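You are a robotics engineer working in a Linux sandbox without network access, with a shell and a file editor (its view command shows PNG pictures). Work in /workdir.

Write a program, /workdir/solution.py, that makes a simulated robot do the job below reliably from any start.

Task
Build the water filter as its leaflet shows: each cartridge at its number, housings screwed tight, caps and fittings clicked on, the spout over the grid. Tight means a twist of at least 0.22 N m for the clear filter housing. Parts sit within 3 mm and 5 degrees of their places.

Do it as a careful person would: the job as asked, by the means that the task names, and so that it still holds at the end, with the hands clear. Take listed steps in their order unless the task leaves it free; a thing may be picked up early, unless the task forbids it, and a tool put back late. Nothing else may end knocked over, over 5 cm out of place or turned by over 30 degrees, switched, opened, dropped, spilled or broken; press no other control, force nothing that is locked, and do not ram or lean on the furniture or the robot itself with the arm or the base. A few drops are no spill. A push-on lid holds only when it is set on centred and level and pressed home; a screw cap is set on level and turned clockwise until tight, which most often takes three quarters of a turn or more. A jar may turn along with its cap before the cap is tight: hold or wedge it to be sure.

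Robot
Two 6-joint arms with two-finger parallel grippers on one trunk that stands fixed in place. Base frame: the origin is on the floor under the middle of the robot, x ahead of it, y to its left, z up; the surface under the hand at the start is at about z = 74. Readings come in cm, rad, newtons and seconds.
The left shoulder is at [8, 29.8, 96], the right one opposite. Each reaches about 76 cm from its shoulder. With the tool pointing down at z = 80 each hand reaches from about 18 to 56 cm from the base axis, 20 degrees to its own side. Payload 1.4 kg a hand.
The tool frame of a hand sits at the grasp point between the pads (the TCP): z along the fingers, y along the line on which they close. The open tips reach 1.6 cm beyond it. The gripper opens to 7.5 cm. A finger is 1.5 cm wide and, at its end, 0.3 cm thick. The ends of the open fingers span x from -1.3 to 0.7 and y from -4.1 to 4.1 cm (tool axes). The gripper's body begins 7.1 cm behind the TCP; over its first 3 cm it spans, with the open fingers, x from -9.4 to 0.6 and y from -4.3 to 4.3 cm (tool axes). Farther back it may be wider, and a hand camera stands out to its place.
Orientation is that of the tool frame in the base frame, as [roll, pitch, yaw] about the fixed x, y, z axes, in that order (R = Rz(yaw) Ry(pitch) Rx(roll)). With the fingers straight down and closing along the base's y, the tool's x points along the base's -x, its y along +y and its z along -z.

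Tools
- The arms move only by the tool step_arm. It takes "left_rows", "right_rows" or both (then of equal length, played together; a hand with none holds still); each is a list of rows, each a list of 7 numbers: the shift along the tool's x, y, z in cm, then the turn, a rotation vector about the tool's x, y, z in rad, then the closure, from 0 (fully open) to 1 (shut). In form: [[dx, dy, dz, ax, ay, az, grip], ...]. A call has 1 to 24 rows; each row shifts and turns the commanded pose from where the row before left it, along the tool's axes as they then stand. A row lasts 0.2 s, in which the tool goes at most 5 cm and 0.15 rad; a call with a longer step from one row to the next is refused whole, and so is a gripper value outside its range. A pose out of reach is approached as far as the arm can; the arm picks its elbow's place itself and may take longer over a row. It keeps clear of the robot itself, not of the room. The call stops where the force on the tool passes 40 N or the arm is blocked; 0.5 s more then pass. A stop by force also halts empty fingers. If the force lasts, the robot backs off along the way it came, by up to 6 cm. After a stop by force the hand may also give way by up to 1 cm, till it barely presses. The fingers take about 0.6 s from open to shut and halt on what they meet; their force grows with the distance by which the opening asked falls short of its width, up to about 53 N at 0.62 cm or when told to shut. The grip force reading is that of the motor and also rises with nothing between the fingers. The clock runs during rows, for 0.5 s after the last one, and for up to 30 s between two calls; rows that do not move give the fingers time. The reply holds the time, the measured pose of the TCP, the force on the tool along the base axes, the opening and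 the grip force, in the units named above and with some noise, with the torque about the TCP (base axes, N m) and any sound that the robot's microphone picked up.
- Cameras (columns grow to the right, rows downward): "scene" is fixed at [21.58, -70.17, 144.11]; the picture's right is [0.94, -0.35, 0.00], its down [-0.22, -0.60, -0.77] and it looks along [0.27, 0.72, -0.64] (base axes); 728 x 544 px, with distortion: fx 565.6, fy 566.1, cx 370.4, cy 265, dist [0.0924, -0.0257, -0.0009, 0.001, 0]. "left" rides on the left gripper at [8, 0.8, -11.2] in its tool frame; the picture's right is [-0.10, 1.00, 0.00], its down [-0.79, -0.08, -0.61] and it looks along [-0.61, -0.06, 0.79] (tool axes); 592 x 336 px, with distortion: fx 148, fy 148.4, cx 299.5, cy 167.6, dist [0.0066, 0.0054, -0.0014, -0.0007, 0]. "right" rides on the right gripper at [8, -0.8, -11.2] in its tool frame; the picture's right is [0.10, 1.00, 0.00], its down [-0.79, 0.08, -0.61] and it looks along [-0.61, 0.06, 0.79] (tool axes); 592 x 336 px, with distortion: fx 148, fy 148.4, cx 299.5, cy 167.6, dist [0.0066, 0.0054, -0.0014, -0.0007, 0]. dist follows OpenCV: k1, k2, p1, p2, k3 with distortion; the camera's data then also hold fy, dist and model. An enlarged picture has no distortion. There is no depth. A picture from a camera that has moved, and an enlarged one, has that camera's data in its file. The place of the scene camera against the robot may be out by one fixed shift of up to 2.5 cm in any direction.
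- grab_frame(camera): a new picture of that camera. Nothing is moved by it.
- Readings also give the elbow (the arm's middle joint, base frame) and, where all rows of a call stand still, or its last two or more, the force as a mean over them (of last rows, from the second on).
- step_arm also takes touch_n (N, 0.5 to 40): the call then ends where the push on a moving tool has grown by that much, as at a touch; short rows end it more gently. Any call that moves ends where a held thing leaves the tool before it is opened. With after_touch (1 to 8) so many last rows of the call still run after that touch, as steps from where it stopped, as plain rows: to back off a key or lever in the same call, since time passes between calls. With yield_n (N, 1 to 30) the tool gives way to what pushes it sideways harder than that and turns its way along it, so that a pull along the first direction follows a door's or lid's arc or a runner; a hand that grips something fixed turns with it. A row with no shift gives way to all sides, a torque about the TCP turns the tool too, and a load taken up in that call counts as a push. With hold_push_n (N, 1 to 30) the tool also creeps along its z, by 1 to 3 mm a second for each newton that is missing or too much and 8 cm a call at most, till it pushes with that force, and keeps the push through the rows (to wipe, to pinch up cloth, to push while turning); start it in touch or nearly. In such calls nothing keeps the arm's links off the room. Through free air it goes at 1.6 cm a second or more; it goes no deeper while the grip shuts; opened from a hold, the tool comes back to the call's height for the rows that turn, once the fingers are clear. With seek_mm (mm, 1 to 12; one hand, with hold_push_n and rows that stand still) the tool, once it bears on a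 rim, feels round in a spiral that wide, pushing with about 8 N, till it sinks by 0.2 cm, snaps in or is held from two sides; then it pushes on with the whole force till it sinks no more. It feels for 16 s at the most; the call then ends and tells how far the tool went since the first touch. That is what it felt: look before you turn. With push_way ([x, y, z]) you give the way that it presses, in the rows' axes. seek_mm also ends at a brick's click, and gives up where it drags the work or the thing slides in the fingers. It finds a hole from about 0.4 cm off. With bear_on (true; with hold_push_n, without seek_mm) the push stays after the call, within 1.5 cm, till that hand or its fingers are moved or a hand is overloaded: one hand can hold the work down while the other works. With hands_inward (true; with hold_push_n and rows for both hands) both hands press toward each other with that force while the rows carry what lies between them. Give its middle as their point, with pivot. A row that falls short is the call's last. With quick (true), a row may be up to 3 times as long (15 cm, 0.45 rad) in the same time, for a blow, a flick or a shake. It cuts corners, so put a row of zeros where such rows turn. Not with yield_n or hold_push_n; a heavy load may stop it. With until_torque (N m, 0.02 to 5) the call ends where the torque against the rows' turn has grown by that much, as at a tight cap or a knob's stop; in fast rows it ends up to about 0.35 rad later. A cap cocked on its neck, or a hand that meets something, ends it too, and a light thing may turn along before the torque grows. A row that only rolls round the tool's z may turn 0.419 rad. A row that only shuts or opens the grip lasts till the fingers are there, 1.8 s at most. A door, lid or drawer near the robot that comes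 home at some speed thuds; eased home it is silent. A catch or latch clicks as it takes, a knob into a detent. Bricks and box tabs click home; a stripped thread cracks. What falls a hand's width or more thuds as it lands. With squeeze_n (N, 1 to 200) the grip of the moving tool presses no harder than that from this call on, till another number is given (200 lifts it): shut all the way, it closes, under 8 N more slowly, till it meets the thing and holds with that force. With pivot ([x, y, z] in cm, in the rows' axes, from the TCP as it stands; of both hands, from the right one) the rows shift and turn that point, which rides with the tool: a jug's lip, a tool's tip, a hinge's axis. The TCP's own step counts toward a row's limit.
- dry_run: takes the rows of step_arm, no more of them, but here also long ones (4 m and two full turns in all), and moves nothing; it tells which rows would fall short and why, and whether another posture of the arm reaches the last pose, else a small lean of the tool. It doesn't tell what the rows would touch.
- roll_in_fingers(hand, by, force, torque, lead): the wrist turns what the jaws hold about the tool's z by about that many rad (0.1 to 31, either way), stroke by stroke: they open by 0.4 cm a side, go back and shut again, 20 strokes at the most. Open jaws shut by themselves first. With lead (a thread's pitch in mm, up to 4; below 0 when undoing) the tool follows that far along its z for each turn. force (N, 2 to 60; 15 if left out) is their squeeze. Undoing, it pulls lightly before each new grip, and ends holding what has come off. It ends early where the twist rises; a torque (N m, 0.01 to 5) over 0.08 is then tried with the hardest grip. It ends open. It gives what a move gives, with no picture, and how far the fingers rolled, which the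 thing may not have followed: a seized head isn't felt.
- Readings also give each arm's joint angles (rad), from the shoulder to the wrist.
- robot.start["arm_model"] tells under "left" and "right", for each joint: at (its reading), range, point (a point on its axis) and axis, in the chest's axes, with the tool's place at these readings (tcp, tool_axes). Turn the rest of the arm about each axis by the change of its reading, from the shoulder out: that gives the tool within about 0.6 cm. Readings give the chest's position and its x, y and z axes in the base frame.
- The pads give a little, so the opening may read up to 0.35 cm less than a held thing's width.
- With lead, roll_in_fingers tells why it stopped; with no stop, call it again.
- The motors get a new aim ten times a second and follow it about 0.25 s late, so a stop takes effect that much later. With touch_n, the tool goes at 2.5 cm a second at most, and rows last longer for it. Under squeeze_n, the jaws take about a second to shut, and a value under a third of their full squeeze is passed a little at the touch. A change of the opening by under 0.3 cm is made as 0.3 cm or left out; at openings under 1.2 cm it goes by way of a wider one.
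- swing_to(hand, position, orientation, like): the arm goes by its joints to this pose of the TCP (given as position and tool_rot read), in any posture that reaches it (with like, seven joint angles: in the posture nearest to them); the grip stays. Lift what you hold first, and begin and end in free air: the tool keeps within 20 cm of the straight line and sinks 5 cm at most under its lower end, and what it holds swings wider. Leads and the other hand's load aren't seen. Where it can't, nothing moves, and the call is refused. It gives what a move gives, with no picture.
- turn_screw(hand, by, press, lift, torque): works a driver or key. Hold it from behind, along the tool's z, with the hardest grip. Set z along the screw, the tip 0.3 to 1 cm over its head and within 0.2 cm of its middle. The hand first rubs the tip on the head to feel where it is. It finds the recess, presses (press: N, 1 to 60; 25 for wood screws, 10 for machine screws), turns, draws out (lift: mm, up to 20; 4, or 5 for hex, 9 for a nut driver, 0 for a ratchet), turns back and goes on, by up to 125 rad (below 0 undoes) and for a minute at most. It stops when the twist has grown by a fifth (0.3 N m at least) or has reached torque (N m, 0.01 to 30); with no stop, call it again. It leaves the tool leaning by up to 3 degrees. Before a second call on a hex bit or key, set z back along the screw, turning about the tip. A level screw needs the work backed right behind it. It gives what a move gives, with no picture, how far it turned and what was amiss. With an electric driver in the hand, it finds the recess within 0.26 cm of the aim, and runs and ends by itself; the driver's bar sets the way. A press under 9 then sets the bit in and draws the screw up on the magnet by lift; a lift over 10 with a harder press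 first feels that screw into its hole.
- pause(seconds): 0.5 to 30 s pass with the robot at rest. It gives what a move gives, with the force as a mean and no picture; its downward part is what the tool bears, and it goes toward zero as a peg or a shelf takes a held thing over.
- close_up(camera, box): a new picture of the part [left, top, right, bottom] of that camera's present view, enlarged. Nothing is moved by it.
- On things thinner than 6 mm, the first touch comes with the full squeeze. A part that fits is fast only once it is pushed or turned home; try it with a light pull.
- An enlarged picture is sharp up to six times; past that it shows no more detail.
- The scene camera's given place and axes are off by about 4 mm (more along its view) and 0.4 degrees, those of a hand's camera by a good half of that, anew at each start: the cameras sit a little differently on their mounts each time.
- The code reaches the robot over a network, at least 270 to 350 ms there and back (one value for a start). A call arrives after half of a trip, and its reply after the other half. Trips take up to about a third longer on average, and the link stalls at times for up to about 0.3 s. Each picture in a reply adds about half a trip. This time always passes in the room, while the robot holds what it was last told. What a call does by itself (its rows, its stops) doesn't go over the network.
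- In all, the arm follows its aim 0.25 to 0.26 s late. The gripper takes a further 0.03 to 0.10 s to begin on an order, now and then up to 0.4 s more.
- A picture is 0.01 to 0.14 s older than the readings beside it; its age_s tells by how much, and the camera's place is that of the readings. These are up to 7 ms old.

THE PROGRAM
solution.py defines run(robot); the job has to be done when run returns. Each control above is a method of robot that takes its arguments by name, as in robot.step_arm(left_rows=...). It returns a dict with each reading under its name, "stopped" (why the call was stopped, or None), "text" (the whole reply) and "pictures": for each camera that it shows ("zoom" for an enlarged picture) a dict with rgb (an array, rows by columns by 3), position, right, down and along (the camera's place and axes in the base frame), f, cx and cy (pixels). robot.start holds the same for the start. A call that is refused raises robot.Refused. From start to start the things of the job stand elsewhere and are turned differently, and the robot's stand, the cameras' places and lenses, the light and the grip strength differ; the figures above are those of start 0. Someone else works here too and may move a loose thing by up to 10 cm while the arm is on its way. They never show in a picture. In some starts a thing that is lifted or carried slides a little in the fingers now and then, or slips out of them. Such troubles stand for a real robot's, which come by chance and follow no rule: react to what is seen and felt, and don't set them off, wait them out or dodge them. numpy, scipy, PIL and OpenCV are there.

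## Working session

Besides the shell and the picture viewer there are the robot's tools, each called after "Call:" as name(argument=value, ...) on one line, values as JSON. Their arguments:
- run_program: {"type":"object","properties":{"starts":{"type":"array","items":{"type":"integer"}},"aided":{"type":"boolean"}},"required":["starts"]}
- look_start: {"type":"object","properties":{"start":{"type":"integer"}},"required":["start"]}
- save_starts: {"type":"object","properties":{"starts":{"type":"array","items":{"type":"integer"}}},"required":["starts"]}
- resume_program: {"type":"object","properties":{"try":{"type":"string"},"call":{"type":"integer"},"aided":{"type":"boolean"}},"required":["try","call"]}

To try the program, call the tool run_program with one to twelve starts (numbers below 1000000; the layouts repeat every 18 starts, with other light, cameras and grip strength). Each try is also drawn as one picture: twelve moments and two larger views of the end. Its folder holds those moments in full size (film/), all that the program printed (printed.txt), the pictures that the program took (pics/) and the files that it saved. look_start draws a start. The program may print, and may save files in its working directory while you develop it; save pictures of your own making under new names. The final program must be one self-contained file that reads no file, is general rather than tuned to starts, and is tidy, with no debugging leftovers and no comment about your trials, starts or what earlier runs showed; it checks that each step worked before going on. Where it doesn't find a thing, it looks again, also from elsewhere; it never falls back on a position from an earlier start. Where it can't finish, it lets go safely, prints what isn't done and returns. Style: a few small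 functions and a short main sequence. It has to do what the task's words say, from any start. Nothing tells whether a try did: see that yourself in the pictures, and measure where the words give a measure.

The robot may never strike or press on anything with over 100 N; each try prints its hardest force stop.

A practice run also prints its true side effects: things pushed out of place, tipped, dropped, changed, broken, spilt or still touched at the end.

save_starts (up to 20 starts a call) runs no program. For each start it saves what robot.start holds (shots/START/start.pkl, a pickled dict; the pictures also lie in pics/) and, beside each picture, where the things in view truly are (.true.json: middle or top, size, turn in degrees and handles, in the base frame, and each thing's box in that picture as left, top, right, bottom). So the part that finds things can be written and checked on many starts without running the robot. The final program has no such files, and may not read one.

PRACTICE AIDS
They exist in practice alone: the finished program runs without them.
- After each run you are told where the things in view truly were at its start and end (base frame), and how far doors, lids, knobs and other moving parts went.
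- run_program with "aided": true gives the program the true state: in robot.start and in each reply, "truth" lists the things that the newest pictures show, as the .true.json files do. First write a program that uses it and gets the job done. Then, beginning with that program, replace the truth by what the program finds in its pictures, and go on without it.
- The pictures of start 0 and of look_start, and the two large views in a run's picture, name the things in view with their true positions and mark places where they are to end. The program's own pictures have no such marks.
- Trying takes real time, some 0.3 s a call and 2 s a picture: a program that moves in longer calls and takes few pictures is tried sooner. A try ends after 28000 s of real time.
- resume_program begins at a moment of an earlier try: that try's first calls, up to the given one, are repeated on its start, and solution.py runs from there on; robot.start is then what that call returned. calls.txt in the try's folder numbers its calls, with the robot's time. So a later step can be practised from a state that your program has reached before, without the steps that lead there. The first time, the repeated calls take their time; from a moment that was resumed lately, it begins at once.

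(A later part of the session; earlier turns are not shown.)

```bash
cd /workdir; ls; wc -l src/*
```

```text
dev
pics
runs
shots
solution.py
src
start0
  141 src/a_geometry.py
  164 src/b_shapes.py
  124 src/c_parts.py
  161 src/d_vision.py
  263 src/e_arm.py
  106 src/f_finding.py
  105 src/g_calibration.py
  200 src/h_planning.py
   58 src/i_job.py
  226 src/j_bench.py
  241 src/k_handling.py
  102 src/l_main.py
 1891 total
```

```bash
cd /workdir; cat src/i_job.py src/j_bench.py
```

```text
# ---------------------------------------------------------------- the job

def round_pinches(*levels, turns=(0,)):
    return [(pose(height * UP, turn * UP), width, cost) for height, width, cost in levels for turn in turns]


PINCHES = {  # a frame between the pads, whose y is the line on which they close; the width; a cost
    RING: [(pose((0, 2.7, .3 + RING_DIP), turn * UP), .5, 0) for turn in (0, PI)],
    **{kind: round_pinches((8.2, 3.8, 0), (6.5, 3.8, .3)) for kind in CARTRIDGES},
    CAP: round_pinches((.85, 3, 0)),
    HOUSING: round_pinches((9.8, 5.76, 0), (7.8, 5.6, .5), (5.8, 5.6, 1)),
    DISH: [(pose((0, y, 1.1), PI / 2 * UP), 5.55, abs(y) / 4) for y in (-2, 0, 2)]
    + [(pose((0, y, 1.1)), .22, 1.5) for y in (-4.14, 4.14)],
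    GRID: [(pose((0, y, 1.9), PI / 2 * UP), 4.7, abs(y) / 4) for y in (-2, 0, 2)],
    KNOB: round_pinches((1.4, 3, 0)),
    ELBOW: [(pose((0, -.62, 2.12), (turn + off) * UP), 3.44, .3) for turn in (0, PI) for off in (-.2, 0, .2)]
    + [(pose(1.52 * UP, (turn, 0, 0)), 3.05, .5) for turn in (PI / 2, -PI / 2)]
    + round_pinches((1.9, 2.2, 0), turns=(PI / 2, -PI / 2)) + round_pinches((.8, 2.2, .5), turns=circle(12)),
    SPOUT: round_pinches((4.7, .96, 0), (1.8, 3.34, 2), (7.5, .96, 1.8), turns=circle(24))}
SWIVELS = {ELBOW: range(-165, 180, 15), SPOUT: range(-165, 50, 15)}  # the turns in which these may be set on, in degrees
SURROUNDINGS = Shape(*(Solid('black', block(length, width, -BASE_HEIGHT, top, at)) for length, width, top, at in (
    (70, 20, 16, (0, 59, 0)), (34, 18, -.5, (-3, -52.5, 0)), (20, 18, 16, (25, -52.5, 0)), (70, 10, 12, (0, -66.5, 0)))))
FRONT_EDGE = -21.5  # how far before the base's middle the table surely reaches
STOCK = [LEAFLET, CARTRIDGES[2], RING_RACK, SPOUT_RACK, *[CAP] * 3, *[HOUSING] * 3, CARTRIDGES[1], CARTRIDGES[0],
         GRID, DISH, KNOB, SPOUT, ELBOW, *[RING] * 3]  # all loose things, those that are easily found first


class Step:
    """A step of the leaflet: a part and its seat on the base.

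    heights: where it is lined up on its way down; drop: how far over the seat it is let go; fastening: 'tamp',
    'click', 'screw' or None; proud, within: how high it may seem to stand before and after it is made fast.
    """

    def __init__(self, kind, at, heights, drop=0., fastening=None, proud=.3, within=.3):
        self.kind, self.seat, self.heights, self.drop = kind, pose(at), heights, drop
        self.fastening, self.proud, self.within = fastening, proud, within
        self.turns = spin('z', np.radians(SWIVELS[kind])) if kind in SWIVELS else kind.twins


STEPS = [*[Step(RING, neck, [0], 1.8, 'tamp', 2.15) for neck in NECKS],
         *[Step(kind, neck, [3.4]) for kind, neck in zip(CARTRIDGES, NECKS)],
         *[Step(CAP, (x, y, 9.6), [1.15], 0, 'click', .4, .2) for x, y, _ in NECKS],
         *[Step(HOUSING, (x, y, .57), [10.2, .7], .8, 'screw', 1.35, .35) for x, y, _ in NECKS],
         Step(DISH, DISH_FRAME, [.8], proud=.3, within=.25), Step(GRID, (*DISH_FRAME[:2], .4), [1.3], .3, proud=.75),
         *[Step(kind, stub, [1.6], .2, 'click', .9, .25)
           for kind, stub in ((ELBOW, ELBOW_STUB), (KNOB, KNOB_STUB), (SPOUT, SPOUT_STUB))]]


def stations(kind, table, bodies):
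    """Some free places on the table where a thing may be set down to be taken anew; table is the base's first pose."""
    spots = table @ pose([(x, y, -BASE_HEIGHT) for x in range(-20, 12, 3) for y in range(-36, 37, 3)])
    spots = spots[gaps(spots[:, None, :3, 3] + 4 * UP, 0, bodies) > 2.9]
    frames = spots[:, None, None] @ spin('z', circle(12))[:, None] @ kind.rests[:{RING: 1, SPOUT: 2}.get(kind)]
    frames = RANDOM.permutation(frames.reshape(-1, 4, 4))[:1500]
    points = apply(frames, kind.skin)
    free = (gaps(points, 0, bodies, -np.inf) > 2) & (apply(inv(table), points)[..., 0].min(1) > FRONT_EDGE)
    return list(frames[free][:80])
# ---------------------------------------------------------------- knowing where things are

UNMOVED = 0, doubt(pose(), (.08, .08, .2), (.02, .02, .05))  # pairs of a rise and a spread: how a part may be off its pose
UPRIGHT = 0, doubt(pose(), (.05, .05, .3), (.004, .004, .05))
HANGING = .85, doubt(pose(), (.12, .12, .2), (.2, .2, .05))


class Part(Body):
    """A loose thing; sure tells whether it has been seen from close by where it is now."""
    sure = False


class Bench:
    """The arms and cameras, the base with all that is built onto it, and the loose things."""

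    def __init__(self, robot):
        self.arms, self.scene = [Arm(robot, 'left'), Arm(robot, 'right')], SceneCamera(robot)
        self.arm, self.base, self.table, self.loose, self.stock = self.arms[0], None, None, [], list(STOCK)

    def set_up(self):
        """Calibrates the arms and the scene camera on the base, and finds all loose things."""
        self.table = calibrate(self.arms)
        self.base = Body(BASE, self.table)
        for arm in self.arms:
            arm.parked = min(map(arm.aside, (.6, .9, 1.2, 1.5)), key=lambda tool: self.shade(arm, tool))
            arm.follow([arm.solve(arm.parked)])
        seen = find_base(self.scene, SCENE_VIEW, self.base, 2, self.limbs())
        if seen is not None:
            self.scene.camera = self.base.frame @ inv(seen) @ self.scene.camera
        self.take_stock()

    @property
    def snapped(self):
        return any(arm.snapped for arm in self.arms)

    def shade(self, arm, tool):
        """The share of the base that an arm at this pose hides from the scene camera."""
        points, eye = apply(self.base.frame, BASE.skin), self.scene.camera[:3, 3]
        return np.any([body.hides(points, eye, 1.5) for body in arm.limbs(arm.solve(tool))], 0).mean()

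    def limbs(self, without=None):
        return [body for arm in self.arms if arm is not without for body in (*arm.hand()[:2], *arm.limbs(arm.joints))]

    def bodies(self, without=None):
        return [self.base, *(part for part in self.loose if part is not without)]

    def obstacles(self, without=None):
        return [*self.bodies(without), Body(SURROUNDINGS, self.table)]

    def use(self, arm):
        """Makes this the working arm; the other one gets out of its way."""
        if arm is not self.arm:
            self.move(self.arm.parked)
        self.arm = arm

    def move(self, tool, speed=1.):
        travel(self.arm, tool, self.obstacles(self.arm.part), speed)

    def take_stock(self, ghosts=()):
        """Finds all loose things in pictures of the whole table; ghosts are things that were not really there."""
        views = []
        for arm in sorted(self.arms, key=lambda arm: arm is not self.arm):
            self.use(arm)
            for x, y in ((6, -6), (-14, -6), (-14, 12), (8, 14), (10, 30), (-2, 40), (-16, 32)):
                self.move(arm.overlook(*self.table[:2, 3] + (x, y * arm.side) + RANDOM.uniform(-2, 2, 2)))
                views.append(arm.picture(TABLE_VIEW))
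        self.loose = list(map(Part, self.stock, find_all(self.stock, views, self.base, ghosts)))

    def track_base(self):
        """Notices when the base has been moved."""
        seen = find_base(self.scene, SCENE_VIEW, self.base, 10, self.limbs() + self.loose)
        if seen is not None and abs(seen[2, 3] - self.base.frame[2, 3]) < 2:
            self.move_base(level(seen, TABLE + BASE_HEIGHT))

    def move_base(self, seen, point=(0, 0, 0)):
        """Gives the base a new pose, levelled about a point; the loose parts that stand on it go along."""
        frame = level(seen, 0)
        frame = pose(point - apply(frame @ inv(seen), [point])[0]) @ frame
        for part in self.loose:
            if part is not self.arm.part and over_base(self.base.frame, [part.frame[:3, 3]]):
                part.frame = frame @ inv(self.base.frame) @ part.frame
        self.base.frame = frame

    def attach(self, part, seat):
        """Makes a finished part a piece of the base's shape."""
        local = seat if len(part.shape.twins) > 2 else level(inv(self.base.frame) @ part.frame, seat[2, 3])
        solids = [Solid('steel', GRID.points)] if part.shape is GRID else part.shape.solids
        self.base.shape = Shape(*self.base.shape.solids, *(solid.moved(local) for solid in solids))
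        self.loose.remove(part)
        self.stock.remove(part.shape)


def inspect(bench, part):
    """Finds a part near where it was last seen, from two close views; tells whether it is there."""
    bench.use(min(bench.arms, key=lambda arm: abs(part.middle[1] - 30 * arm.side) - 8 * (arm is bench.arm)))
    for _ in range(2):
        views, middle = [], part.middle
        for tool in viewpoints(bench.arm, middle, bench.obstacles(part), 2):
            bench.move(tool)
            views.append(bench.arm.zoom(apply(part.frame, part.shape.skin), 2.5))
        fit = find(part.shape, views, bench.bodies(part), middle[:2], part.shape.radius + 2.5)
        trace('inspect', fit, views, part.shape, part.frame)  # dev
        part.sure = fit.support > .3 and fit.overlap > .25
        part.frame = fit.frame if part.sure else part.frame
        if norm(part.middle - middle) < 2:
            break
    return part.sure


def refine(arm, views, part, shift, *likely):
    """Corrects the pose of a part that is in the arm's fingers, or else stands off its pose by about this shift.

    likely: pairs of a rise and a spread to be tried first; a later one has to fit clearly better.
    """
    wobble, fits = part.shape.wobble, []
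    spread = (doubt(inv(part.frame) @ arm.tool, .15, .05) if arm.part else
              doubt(inv(part.frame) @ pose(part.middle), (shift, shift, shift + 3 * wobble), (wobble, wobble, .04)))
    for rise, spread in (*likely, (0, spread), (0, 3 * spread)):
        fits.append(locate(views, part.shape, raised(part.frame, rise), spread))
        if fits[-1].support > .65:
            break
    fit = next(fit for fit in fits if fit.support * fit.found >= .8 * max(fit.support * fit.found for fit in fits))
    trace(f'part{fits.index(fit)}/{len(fits)}', fit, views, part.shape, part.frame)  # dev
    part.sure = fit.support > .35
    if not part.sure:
        raise Setback('it is not seen where it should be')
    part.frame = fit.frame
    arm.update_load()


def glance(bench, part):
    """Corrects the pose of a part that is in or near the hand, by that hand's camera."""
    arm = bench.arm
    arm.update_part()
    refine(arm, [arm.zoom(apply(part.frame, part.shape.skin), 1.5, bench.bodies(part))], part, .35)


def sight(bench, camera, part):
    """A view of a part near the base, and the pose in which that camera shows the base, or None."""
    base, foot = bench.base, part.frame[:3, 3]
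    blockers = bench.bodies(part)[1:] + bench.limbs(camera)
    around = block(9, 9, -np.clip(foot[2] - base.frame[2, 3], 0, 5), 0, foot)
    views = [camera.zoom(np.vstack([apply(part.frame, part.shape.skin), around]), 0, blockers)]
    if camera is bench.arm:
        with suppress(Setback):
            views.append(camera.zoom(apply(base.frame, base.shape.skin), 0, blockers))
    among = [view.among([part]) for view in views]
    for shift in (.35, 1.2):
        spread = doubt(inv(base.frame) @ pose(foot), shift, (.006, .006, shift / 20))
        fit = locate(among, base.shape, base.frame, spread)
        if fit.support < .7:
            fit = locate(among, base.shape, fit.frame, spread * .2 / shift)
        trace(f'base by {camera.name}', fit, among, base.shape, base.frame)  # dev
        if fit.support > .48 and fit.found > 100:
            return views[0].among([Body(base.shape, fit.frame)]), fit.frame
    return views[0].among([base]), None


def second_views(bench, part, base):
    """Views of a part by the scene camera and the idle hand's, each placed so that it shows the base at this pose."""
    for camera in (bench.scene, *(arm for arm in bench.arms if arm is not bench.arm)):
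        wide = camera.view(camera.lens, bench.bodies(part) + bench.limbs(camera))
        if len(wide.outline(part.shape, part.frame)[0]) >= 15:
            view, seen = sight(bench, camera, part)
            if seen is not None:
                view.camera, view.blockers[-1].frame = base @ inv(seen) @ view.camera, base
                yield view


def look_at_base(bench, part):
    """Corrects the base's pose near a part, as the working arm has to take it; gives the view and what it showed."""
    view, seen = sight(bench, bench.arm, part)
    if seen is not None:
        bench.move_base(seen, part.frame[:3, 3])
    return view, seen


def observe(bench, part, *likely):
    """Corrects the poses of the base and of a part near it, as the working arm has to take them.

    While a load is high over the base, that may be out of every camera's sight; it then keeps its pose.
    """
    arm = bench.arm
    arm.update_part()
    view, seen = look_at_base(bench, part)
    if seen is not None:
        others = second_views(bench, part, seen)
        return refine(arm, [view, *islice(others, 1 + (part.shape is SPOUT))], part, .15, *likely)
    views, high = list(second_views(bench, part, bench.base.frame)), (part.frame - bench.base.frame)[2, 3] > 8
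    if not (arm.part and (views or high)):
        raise Setback('the base is not seen where it should be')
    refine(arm, [view], part, .15)
    if views:
        fit = locate(views, part.shape, part.frame, doubt(inv(part.frame) @ pose(part.middle), (.6, .6, .25), .005))
        trace('part by others', fit, views, part.shape, part.frame)  # dev
        if fit.support > .3:
            bench.move_base(pose((part.frame - fit.frame)[:3, 3]) @ bench.base.frame)
        elif not high:
            raise Setback('it is not seen over the base')


def misturn(bench, part, step):
    """The turn about the upright that would set a part its proper way."""
    turns = inv(level(part.frame, 0)) @ bench.base.frame @ step.kind.twins
    return min(log(turns)[:, 5], key=abs) * (len(turns) < 3)


def misfit(bench, part, step):
    """How far a part is from its seat: sideways, in the height of its foot, by its lean and by its turn."""
    local = inv(bench.base.frame @ step.seat) @ part.frame
    lean = np.arccos(min(local[2, 2], 1))
    return norm(local[:2, 3]), abs(local[2, 3]) + lean * step.kind.high[0], lean, abs(misturn(bench, part, step))


def is_seated(bench, part, step):
    """Whether a part is down on its seat, though maybe not yet fast."""
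    return np.less(misfit(bench, part, step)[:2], (.4, 1.15 * step.proud)).all()


def check(bench, part, step):
    """Looks at a part that should be on its seat; tells whether it is."""
    part.frame = level(part.frame, 0)
    part.frame[:, 3] = (bench.base.frame @ step.seat)[:, 3]
    observe(bench, part, UPRIGHT, *[HANGING] * (step.kind is RING))
    say('  misfit', np.array(misfit(bench, part, step)) * (10, 10, 57.3, 57.3))  # dev
    return np.less(misfit(bench, part, step), (.28, step.within, .075, .06)).all()
```

```bash
cd /workdir; cat src/k_handling.py src/l_main.py
```

```text
# ---------------------------------------------------------------- handling

def approach(bench, part, hold):
    """Brings the open fingers round a part."""
    arm = hold.arm
    bench.use(arm)
    arm.grip(hold.width + SLACK)
    bench.move(backed(part.frame @ hold.grasp))
    if over_base(bench.base.frame, [part.frame[:3, 3]]):
        observe(bench, part, UNMOVED)
    else:
        glance(bench, part)
    arm.reach(part.frame @ hold.grasp, touch_n=18)
    say('   at', log(inv(part.frame @ hold.grasp) @ arm.tool)[:3] * 10, (arm.reply['stopped'] or '')[:70])  # dev
    if arm.miss(part.frame @ hold.grasp) > .5:
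        raise Setback('the fingers did not get round it')


def grasp(arm, part, width, squeeze=200):
    arm.grip(0, min(squeeze, 30) if part.shape is RING else squeeze)
    say('   grasp', arm.opening, width)  # dev
    if not max(width - .45, width / 2) < arm.opening < width + .4:
        part.sure = False
        raise Setback('the fingers did not close on it')
    arm.part, arm.width, arm.origin = part, width, arm.tool
    arm.update_load()


def let_go(arm):
    """Opens the fingers and backs them off."""
    arm.update_part()
    wanted = min(arm.opening + SLACK, FULL_OPENING)
    arm.part = None
    arm.grip(wanted)
    if arm.opening < wanted - .4:
        arm.line(raised(arm.tool, 1.5), .3, touch_n=12)
        arm.grip(wanted)
    arm.line(backed(arm.tool), touch_n=18)


def put_down(bench, tool):
    """Sets the load down with the tool at about this pose."""
    arm, part = bench.arm, bench.arm.part
    bench.move(raised(tool, 2.5), .8)
    arm.settle(raised(tool, -.5))
    let_go(arm)
    part.sure = False


def best_turn(bench, frames, lift):
    """Of these poses of the load, the one that is easiest for the arm."""
    arm = bench.arm
    tools = frames @ inv(arm.load)
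    costs = tool_costs(arm, tools, arm.width - .4, bench.obstacles(arm.part), lift, leeway=.7)
    return frames[cheapest(costs + .2 * norm(arm.solve(tools) - arm.joints, axis=1))]


def line_up(bench, place, height, from_above=True):
    """Brings the load upright and centred to a height over a place on the base."""
    arm, part = bench.arm, bench.arm.part
    for attempt, rise in list(enumerate((2, 0, 0, 0, 0, 0)))[not from_above:]:
        tool = raised(bench.base.frame @ place, height + rise) @ inv(arm.load)
        if arm.miss(raised(tool, (arm.tool - tool)[2, 3])) > 1.5:
            bench.move(tool, .8)
        elif arm.reach(tool, touch_n=16):
            raise Setback('it has met something')
        observe(bench, part)
        off = log(inv(raised(bench.base.frame @ place, height)) @ part.frame)
        say('   off', rise, off[:3] * 10, np.degrees(off[3:]).round(1), 'c', arm.robot.n)  # dev
        askew = max(norm(off[3:5]) / 2, abs(off[5]) * (len(part.shape.twins) == 2))
        if rise == 0 and max(norm(off[:2]) / .3, abs(off[2]) / .3, askew / .022) < .9 + attempt / 6:
            return arm.centre((bench.base.frame @ place)[:3, 3])
    raise Setback('it can\'t be lined up')


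def lower(bench, place, height, within):
    """Lowers the load to a height over a place on the base; tells whether it got within so much of that."""
    arm, part = bench.arm, bench.arm.part
    arm.update_part()
    arm.settle(raised(arm.tool, (bench.base.frame @ place - part.frame)[2, 3] + height))
    observe(bench, part)
    say('   down', height, (part.frame - bench.base.frame @ place)[:3, 3] * 10, np.degrees(np.arccos(part.frame[2, 2])).round(1), arm.reply[arm.name + '_ft_force'], 'c', arm.robot.n)  # dev
    return (part.frame - bench.base.frame @ place)[2, 3] < height + within


def set_on(bench, places, step):
    """Lines the load up over one of these places on the base and lowers it; if it lands on a rim, tries again beside."""
    *first, last = step.heights
    place = inv(bench.base.frame) @ best_turn(bench, bench.base.frame @ places, step.heights[0] + 2)
    for height in first:
        line_up(bench, place, height)
    for tap, shift in enumerate(pose([(0, 0, 0)] * 2 + list(lathe((.25, 0), sides=5)))):
        line_up(bench, shift @ place, last, tap == 0)
        if step.kind is RING:
            return
        entered = last < 1.5 or lower(bench, place, last - 1, .35)
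        if entered and lower(bench, place, -.3, step.proud - step.drop + .3):
            return
        bench.arm.line(raised(bench.arm.tool, last + 1))
    raise Setback('it does not go in')


def carry(bench, part, step, leeway, later=()):
    """Takes a part to its seat, where it ends held; or to a station, from where it can be taken better."""
    places = raised(step.seat, step.drop) @ step.turns
    hold, station = plan_carry(bench.arms, part, bench.base.frame @ places, step.heights[0] + 2,
                               bench.obstacles(part), later, bench.table, leeway)
    for arm in bench.arms:
        arm.snapped = False
    arm = hold.arm
    approach(bench, part, hold)
    grasp(arm, part, hold.width)
    if arm.line(raised(arm.tool, 3), touch_n=18):
        raise Setback('it did not come free')
    glance(bench, part)
    if station is not None:
        return put_down(bench, best_turn(bench, station @ part.shape.twins, 3) @ inv(arm.load))
    if step.kind is RING:
        tip = inv(arm.load) @ FINGERTIP
        places = raised(step.seat, NECK_HEIGHT + .3 - tip[2, 3] + .58 * abs(tip[2, 0])) @ step.turns
    set_on(bench, places, step)


def point_at(bench, part, spot, leeway, way=(0, 0, 0)):
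    """Brings the shut fingertips over a spot on the base, their edge level and at best along a way.

    Gives the pose on the base at which the tool has them on that spot.
    """
    turns = (spin('z', circle(24))[:, None] @ spin('y', PI) @ spin('x', np.linspace(-.9, .9, 13))).reshape(-1, 4, 4)
    tools, along = pose(spot) @ turns @ inv(FINGERTIP), turns[:, :3, 0] @ way
    costs = [tool_costs(arm, bench.base.frame @ tools, 0, bench.obstacles(part), 3, leeway=leeway) + (arm is not bench.arm)
             for arm in bench.arms]
    side, index = cheapest(np.array(costs) + 3 * turns[:, 2, 2] + along / 2 - along ** 2)
    bench.use(bench.arms[side])
    bench.arm.grip(0)
    bench.move(raised(bench.base.frame @ tools[index], 2))
    look_at_base(bench, part)
    say('   point', bench.arm.name, 'along', along[index], 'lean', np.degrees(np.arccos(-turns[index, 2, 2])))  # dev
    return tools[index]


def tamp(bench, part, step, leeway):
    """Lets a ring fall over its neck; if it already hangs on that, presses its high side down with the fingertips."""
    if bench.arm.part:
        return let_go(bench.arm)
    high = np.r_[-unit((inv(bench.base.frame) @ part.frame)[:2, 2]), 0]
    tool, arm = point_at(bench, part, step.seat[:3, 3] + 2.7 * high + 2.4 * UP, leeway, high), bench.arm
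    for beyond in (0, .3):
        arm.reach(bench.base.frame @ pose(beyond * high) @ tool)
        arm.line(raised(arm.tool, -1.5), .3)
        tip = (inv(bench.base.frame @ step.seat) @ arm.tool @ FINGERTIP)[:3, 3]; say('   tamp', arm.name, 'r,z', np.array([tip @ high, tip[2]]), arm.reply[arm.name + '_ft_force'])  # dev
    arm.line(raised(arm.tool, 4))


def press(bench, part, step, leeway):
    """Presses on the flat top of a part on its seat with the fingertips; gives the force that was felt."""
    tool, arm = point_at(bench, part, step.seat[:3, 3] + (part.shape.high[2] + .8) * UP, leeway), bench.arm
    arm.reach(bench.base.frame @ tool)
    arm.settle(raised(arm.tool, -1))
    say('   press at', (inv(bench.base.frame @ step.seat) @ arm.tool @ FINGERTIP)[:3, 3])  # dev
    force = arm.push(FINGERTIP, 33 + 30 * leeway)
    arm.line(raised(arm.tool, 4))
    return force


def leave_on_seat(bench, part, step):
    """Lets go of a part on its seat, if that is still held, and sees that it stays there."""
    if bench.arm.part:
        let_go(bench.arm)
        observe(bench, part, UNMOVED)
        if not is_seated(bench, part, step):
            raise Setback('it does not stay on')


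def swivel(bench, part, step, leeway):
    """Takes a part on its seat from above and turns it toward its proper way.

    Tells whether it has got there in a hold that suits pressing it home, which a hold for a long turn does not.
    """
    leave_on_seat(bench, part, step)
    hold, most = plan_turn(bench.arms, part, misturn(bench, part, step), bench.obstacles(part), leeway)
    arm = hold.arm
    approach(bench, part, hold)
    grasp(arm, part, hold.width)
    for _ in range(4):
        observe(bench, part)
        angle = misturn(bench, part, step)
        say('   swivel', np.degrees(angle), 'foot', (inv(bench.base.frame @ step.seat) @ part.frame)[:3, 3] * 10, 'lean', np.degrees(np.arccos(part.frame[2, 2])), arm.reply[arm.name + '_ft_force'], arm.reply[arm.name + '_ft_torque'], 'c', arm.robot.n)  # dev
        if abs(angle) < .025:
            break
        partly, axis = abs(angle) > abs(most) + .15, pose(part.frame[:3, 3])
        turns = spin('z', np.linspace(0, most if partly else angle, 9)[1:])
        if arm.follow(arm.solve(axis @ turns @ inv(axis) @ arm.tool), .5, until_torque=.6):
            raise Setback('it does not turn')
        if partly or abs(most) > .5:
            return False
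    return True


def click(bench, part, step, leeway):
    """Turns a part on its seat the right way and presses it home."""
    if len(part.shape.twins) == 1 or not bench.arm.part:
        if not any(swivel(bench, part, step, leeway) for _ in range(5)):
            raise Setback('it does not get the right way round')
    force = bench.arm.push(bench.arm.load, 33 + 30 * leeway)
    let_go(bench.arm)
    if not bench.snapped and part.shape is not SPOUT:
        force = press(bench, part, step, leeway)
    if not (bench.snapped or (leeway > .25 and force > 30)):
        raise Setback('it has not clicked')


def screw(bench, part, step, leeway):
    """Screws a housing on, stroke by stroke, until it bears well over the twist asked for."""
    leave_on_seat(bench, part, step)
    part.frame = bench.base.frame @ raised(step.seat, .4)
    hold, angle = plan_turn(bench.arms, part, -2.6, bench.obstacles(part), leeway)
    arm, turns = hold.arm, spin('z', np.linspace(0, angle, 13)) @ hold.grasp
    bench.use(arm)
    arm.grip(hold.width + SLACK)
    bench.move(backed(part.frame @ hold.grasp))
    for stroke in range(int(28 / -angle) + 2):
        if stroke % 3 == 0:
            look_at_base(bench, part)
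        if arm.miss(part.frame @ hold.grasp) > .3:
            arm.reach(part.frame @ hold.grasp, touch_n=18)
        grasp(arm, part, hold.width, 25)
        reached = 0
        for _ in range(3):
            stopped = arm.follow(arm.solve(part.frame @ turns[reached + 1:]), until_torque=.3, squeeze_n=25, **arm.bearing(5))
            torque = arm.twist(part.frame, .09) if stopped else 0
            say('   turned', (stopped or '')[:30], torque, arm.reply[arm.name + '_ft_force'], 'c', arm.robot.n)  # dev
            if torque > .4:
                return let_go(arm)
            reached = np.argmin([arm.miss(tool) for tool in part.frame @ turns])
            if reached > 8:
                break
        arm.part = None
        arm.grip(hold.width + SLACK)
        arm.follow(arm.solve(part.frame @ turns[reached::-1]), 1.2)
    raise Setback('it does not get tight')
# ---------------------------------------------------------------- the sequence

def leeway_at(attempt):
    """How much of the margins round the gripper an attempt may use up."""
    return min(attempt / 10, .3)


def choose_part(bench, step, attempt):
    """The loose part to use for a step, seen from close by."""
    seat, ghosts = (bench.base.frame @ step.seat)[:3, 3], []
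    for _ in range(4):
        parts = sorted((part for part in bench.loose if part.shape is step.kind), key=lambda p: norm(p.frame[:3, 3] - seat))
        part = parts[0 if norm(parts[0].frame[:3, 3] - seat) < 6 else attempt % len(parts)]
        if part.sure or inspect(bench, part):
            return part
        bench.take_stock(ghosts)
        ghosts.append(part)
    raise Setback('it is not found')


def make_room(bench, step, attempt):
    """Moves away the parts for a step that the steps before it would wall in."""
    built = [Body(done.kind, bench.base.frame @ done.seat) for done in STEPS[:STEPS.index(step)]
             if done.kind is not step.kind]
    for part in bench.loose:
        if part.shape is step.kind:
            now, then = (taking_costs(bench.arms, part, bench.obstacles(part) + more).min() for more in ([], built))
            say('  room', part.shape.name, now, then) if then > now + .5 else 0  # dev
            if then > now + 3 and inspect(bench, part):
                carry(bench, part, step, leeway_at(attempt), built)


def fit_part(bench, step, attempt):
    """Brings a part to its seat, makes it fast and checks it."""
    part = choose_part(bench, step, attempt)
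    for _ in range(5):
        if bench.arm.part or (step.fastening and is_seated(bench, part, step)):
            break
        if not (part.sure or inspect(bench, part)):
            raise Setback('it is not where it was left')
        carry(bench, part, step, leeway_at(attempt))
    else:
        raise Setback('it does not get to its seat')
    for _ in range(4):
        if step.fastening:
            {'tamp': tamp, 'click': click, 'screw': screw}[step.fastening](bench, part, step, leeway_at(attempt))
        else:
            let_go(bench.arm)
        if check(bench, part, step):
            return bench.attach(part, step.seat)
        if not (step.fastening and is_seated(bench, part, step)):
            break
    raise Setback('it does not sit right')


def recover(bench, step):
    """Gets the hand empty and clear after a setback."""
    arm, part = bench.arm, bench.arm.part
    arm.mishaps.append(arm.goal)
    arm.update_part()
    if part and arm.opening < max(arm.width - .6, arm.width / 2):
        arm.part, part.sure = None, False
    if arm.part and (step.kind is RING or not is_seated(bench, part, step)):
        with suppress(Setback):
            put_down(bench, arm.origin)
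    with suppress(Setback):
        let_go(arm)
    with suppress(Setback):
        bench.move(arm.parked)
        bench.track_base()


def persist(bench, step, work):
    """Does the work for a step, trying again after setbacks; tells whether it is done."""
    for arm in bench.arms:
        arm.mishaps = []
    for attempt in range(7):
        checkpoint(bench, step, attempt, work)  # dev
        try:
            work(bench, step, attempt)
            return True
        except (Setback, bench.arm.robot.Refused) as trouble:
            print(f'{step.kind.name}: {trouble}')
            say('!! SETBACK', trouble, 'c', bench.arm.robot.n)  # dev
            recover(bench, step)
    return False


def run(robot):
    robot = Logged(robot)  # dev
    bench, left = Bench(robot), list(STEPS)
    try:
        bench.set_up() if not resumed(bench, left) else 0  # dev
        # final: bench.set_up()
        for step in left:
            persist(bench, step, make_room)
        while left and persist(bench, left[0], fit_part):
            left.pop(0)
        bench.move(bench.arm.parked)
    except (Setback, robot.Refused) as trouble:
        print(trouble)
    print('Not done: ' + ', '.join(step.kind.name for step in left) if left else 'The water filter is built.')
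```

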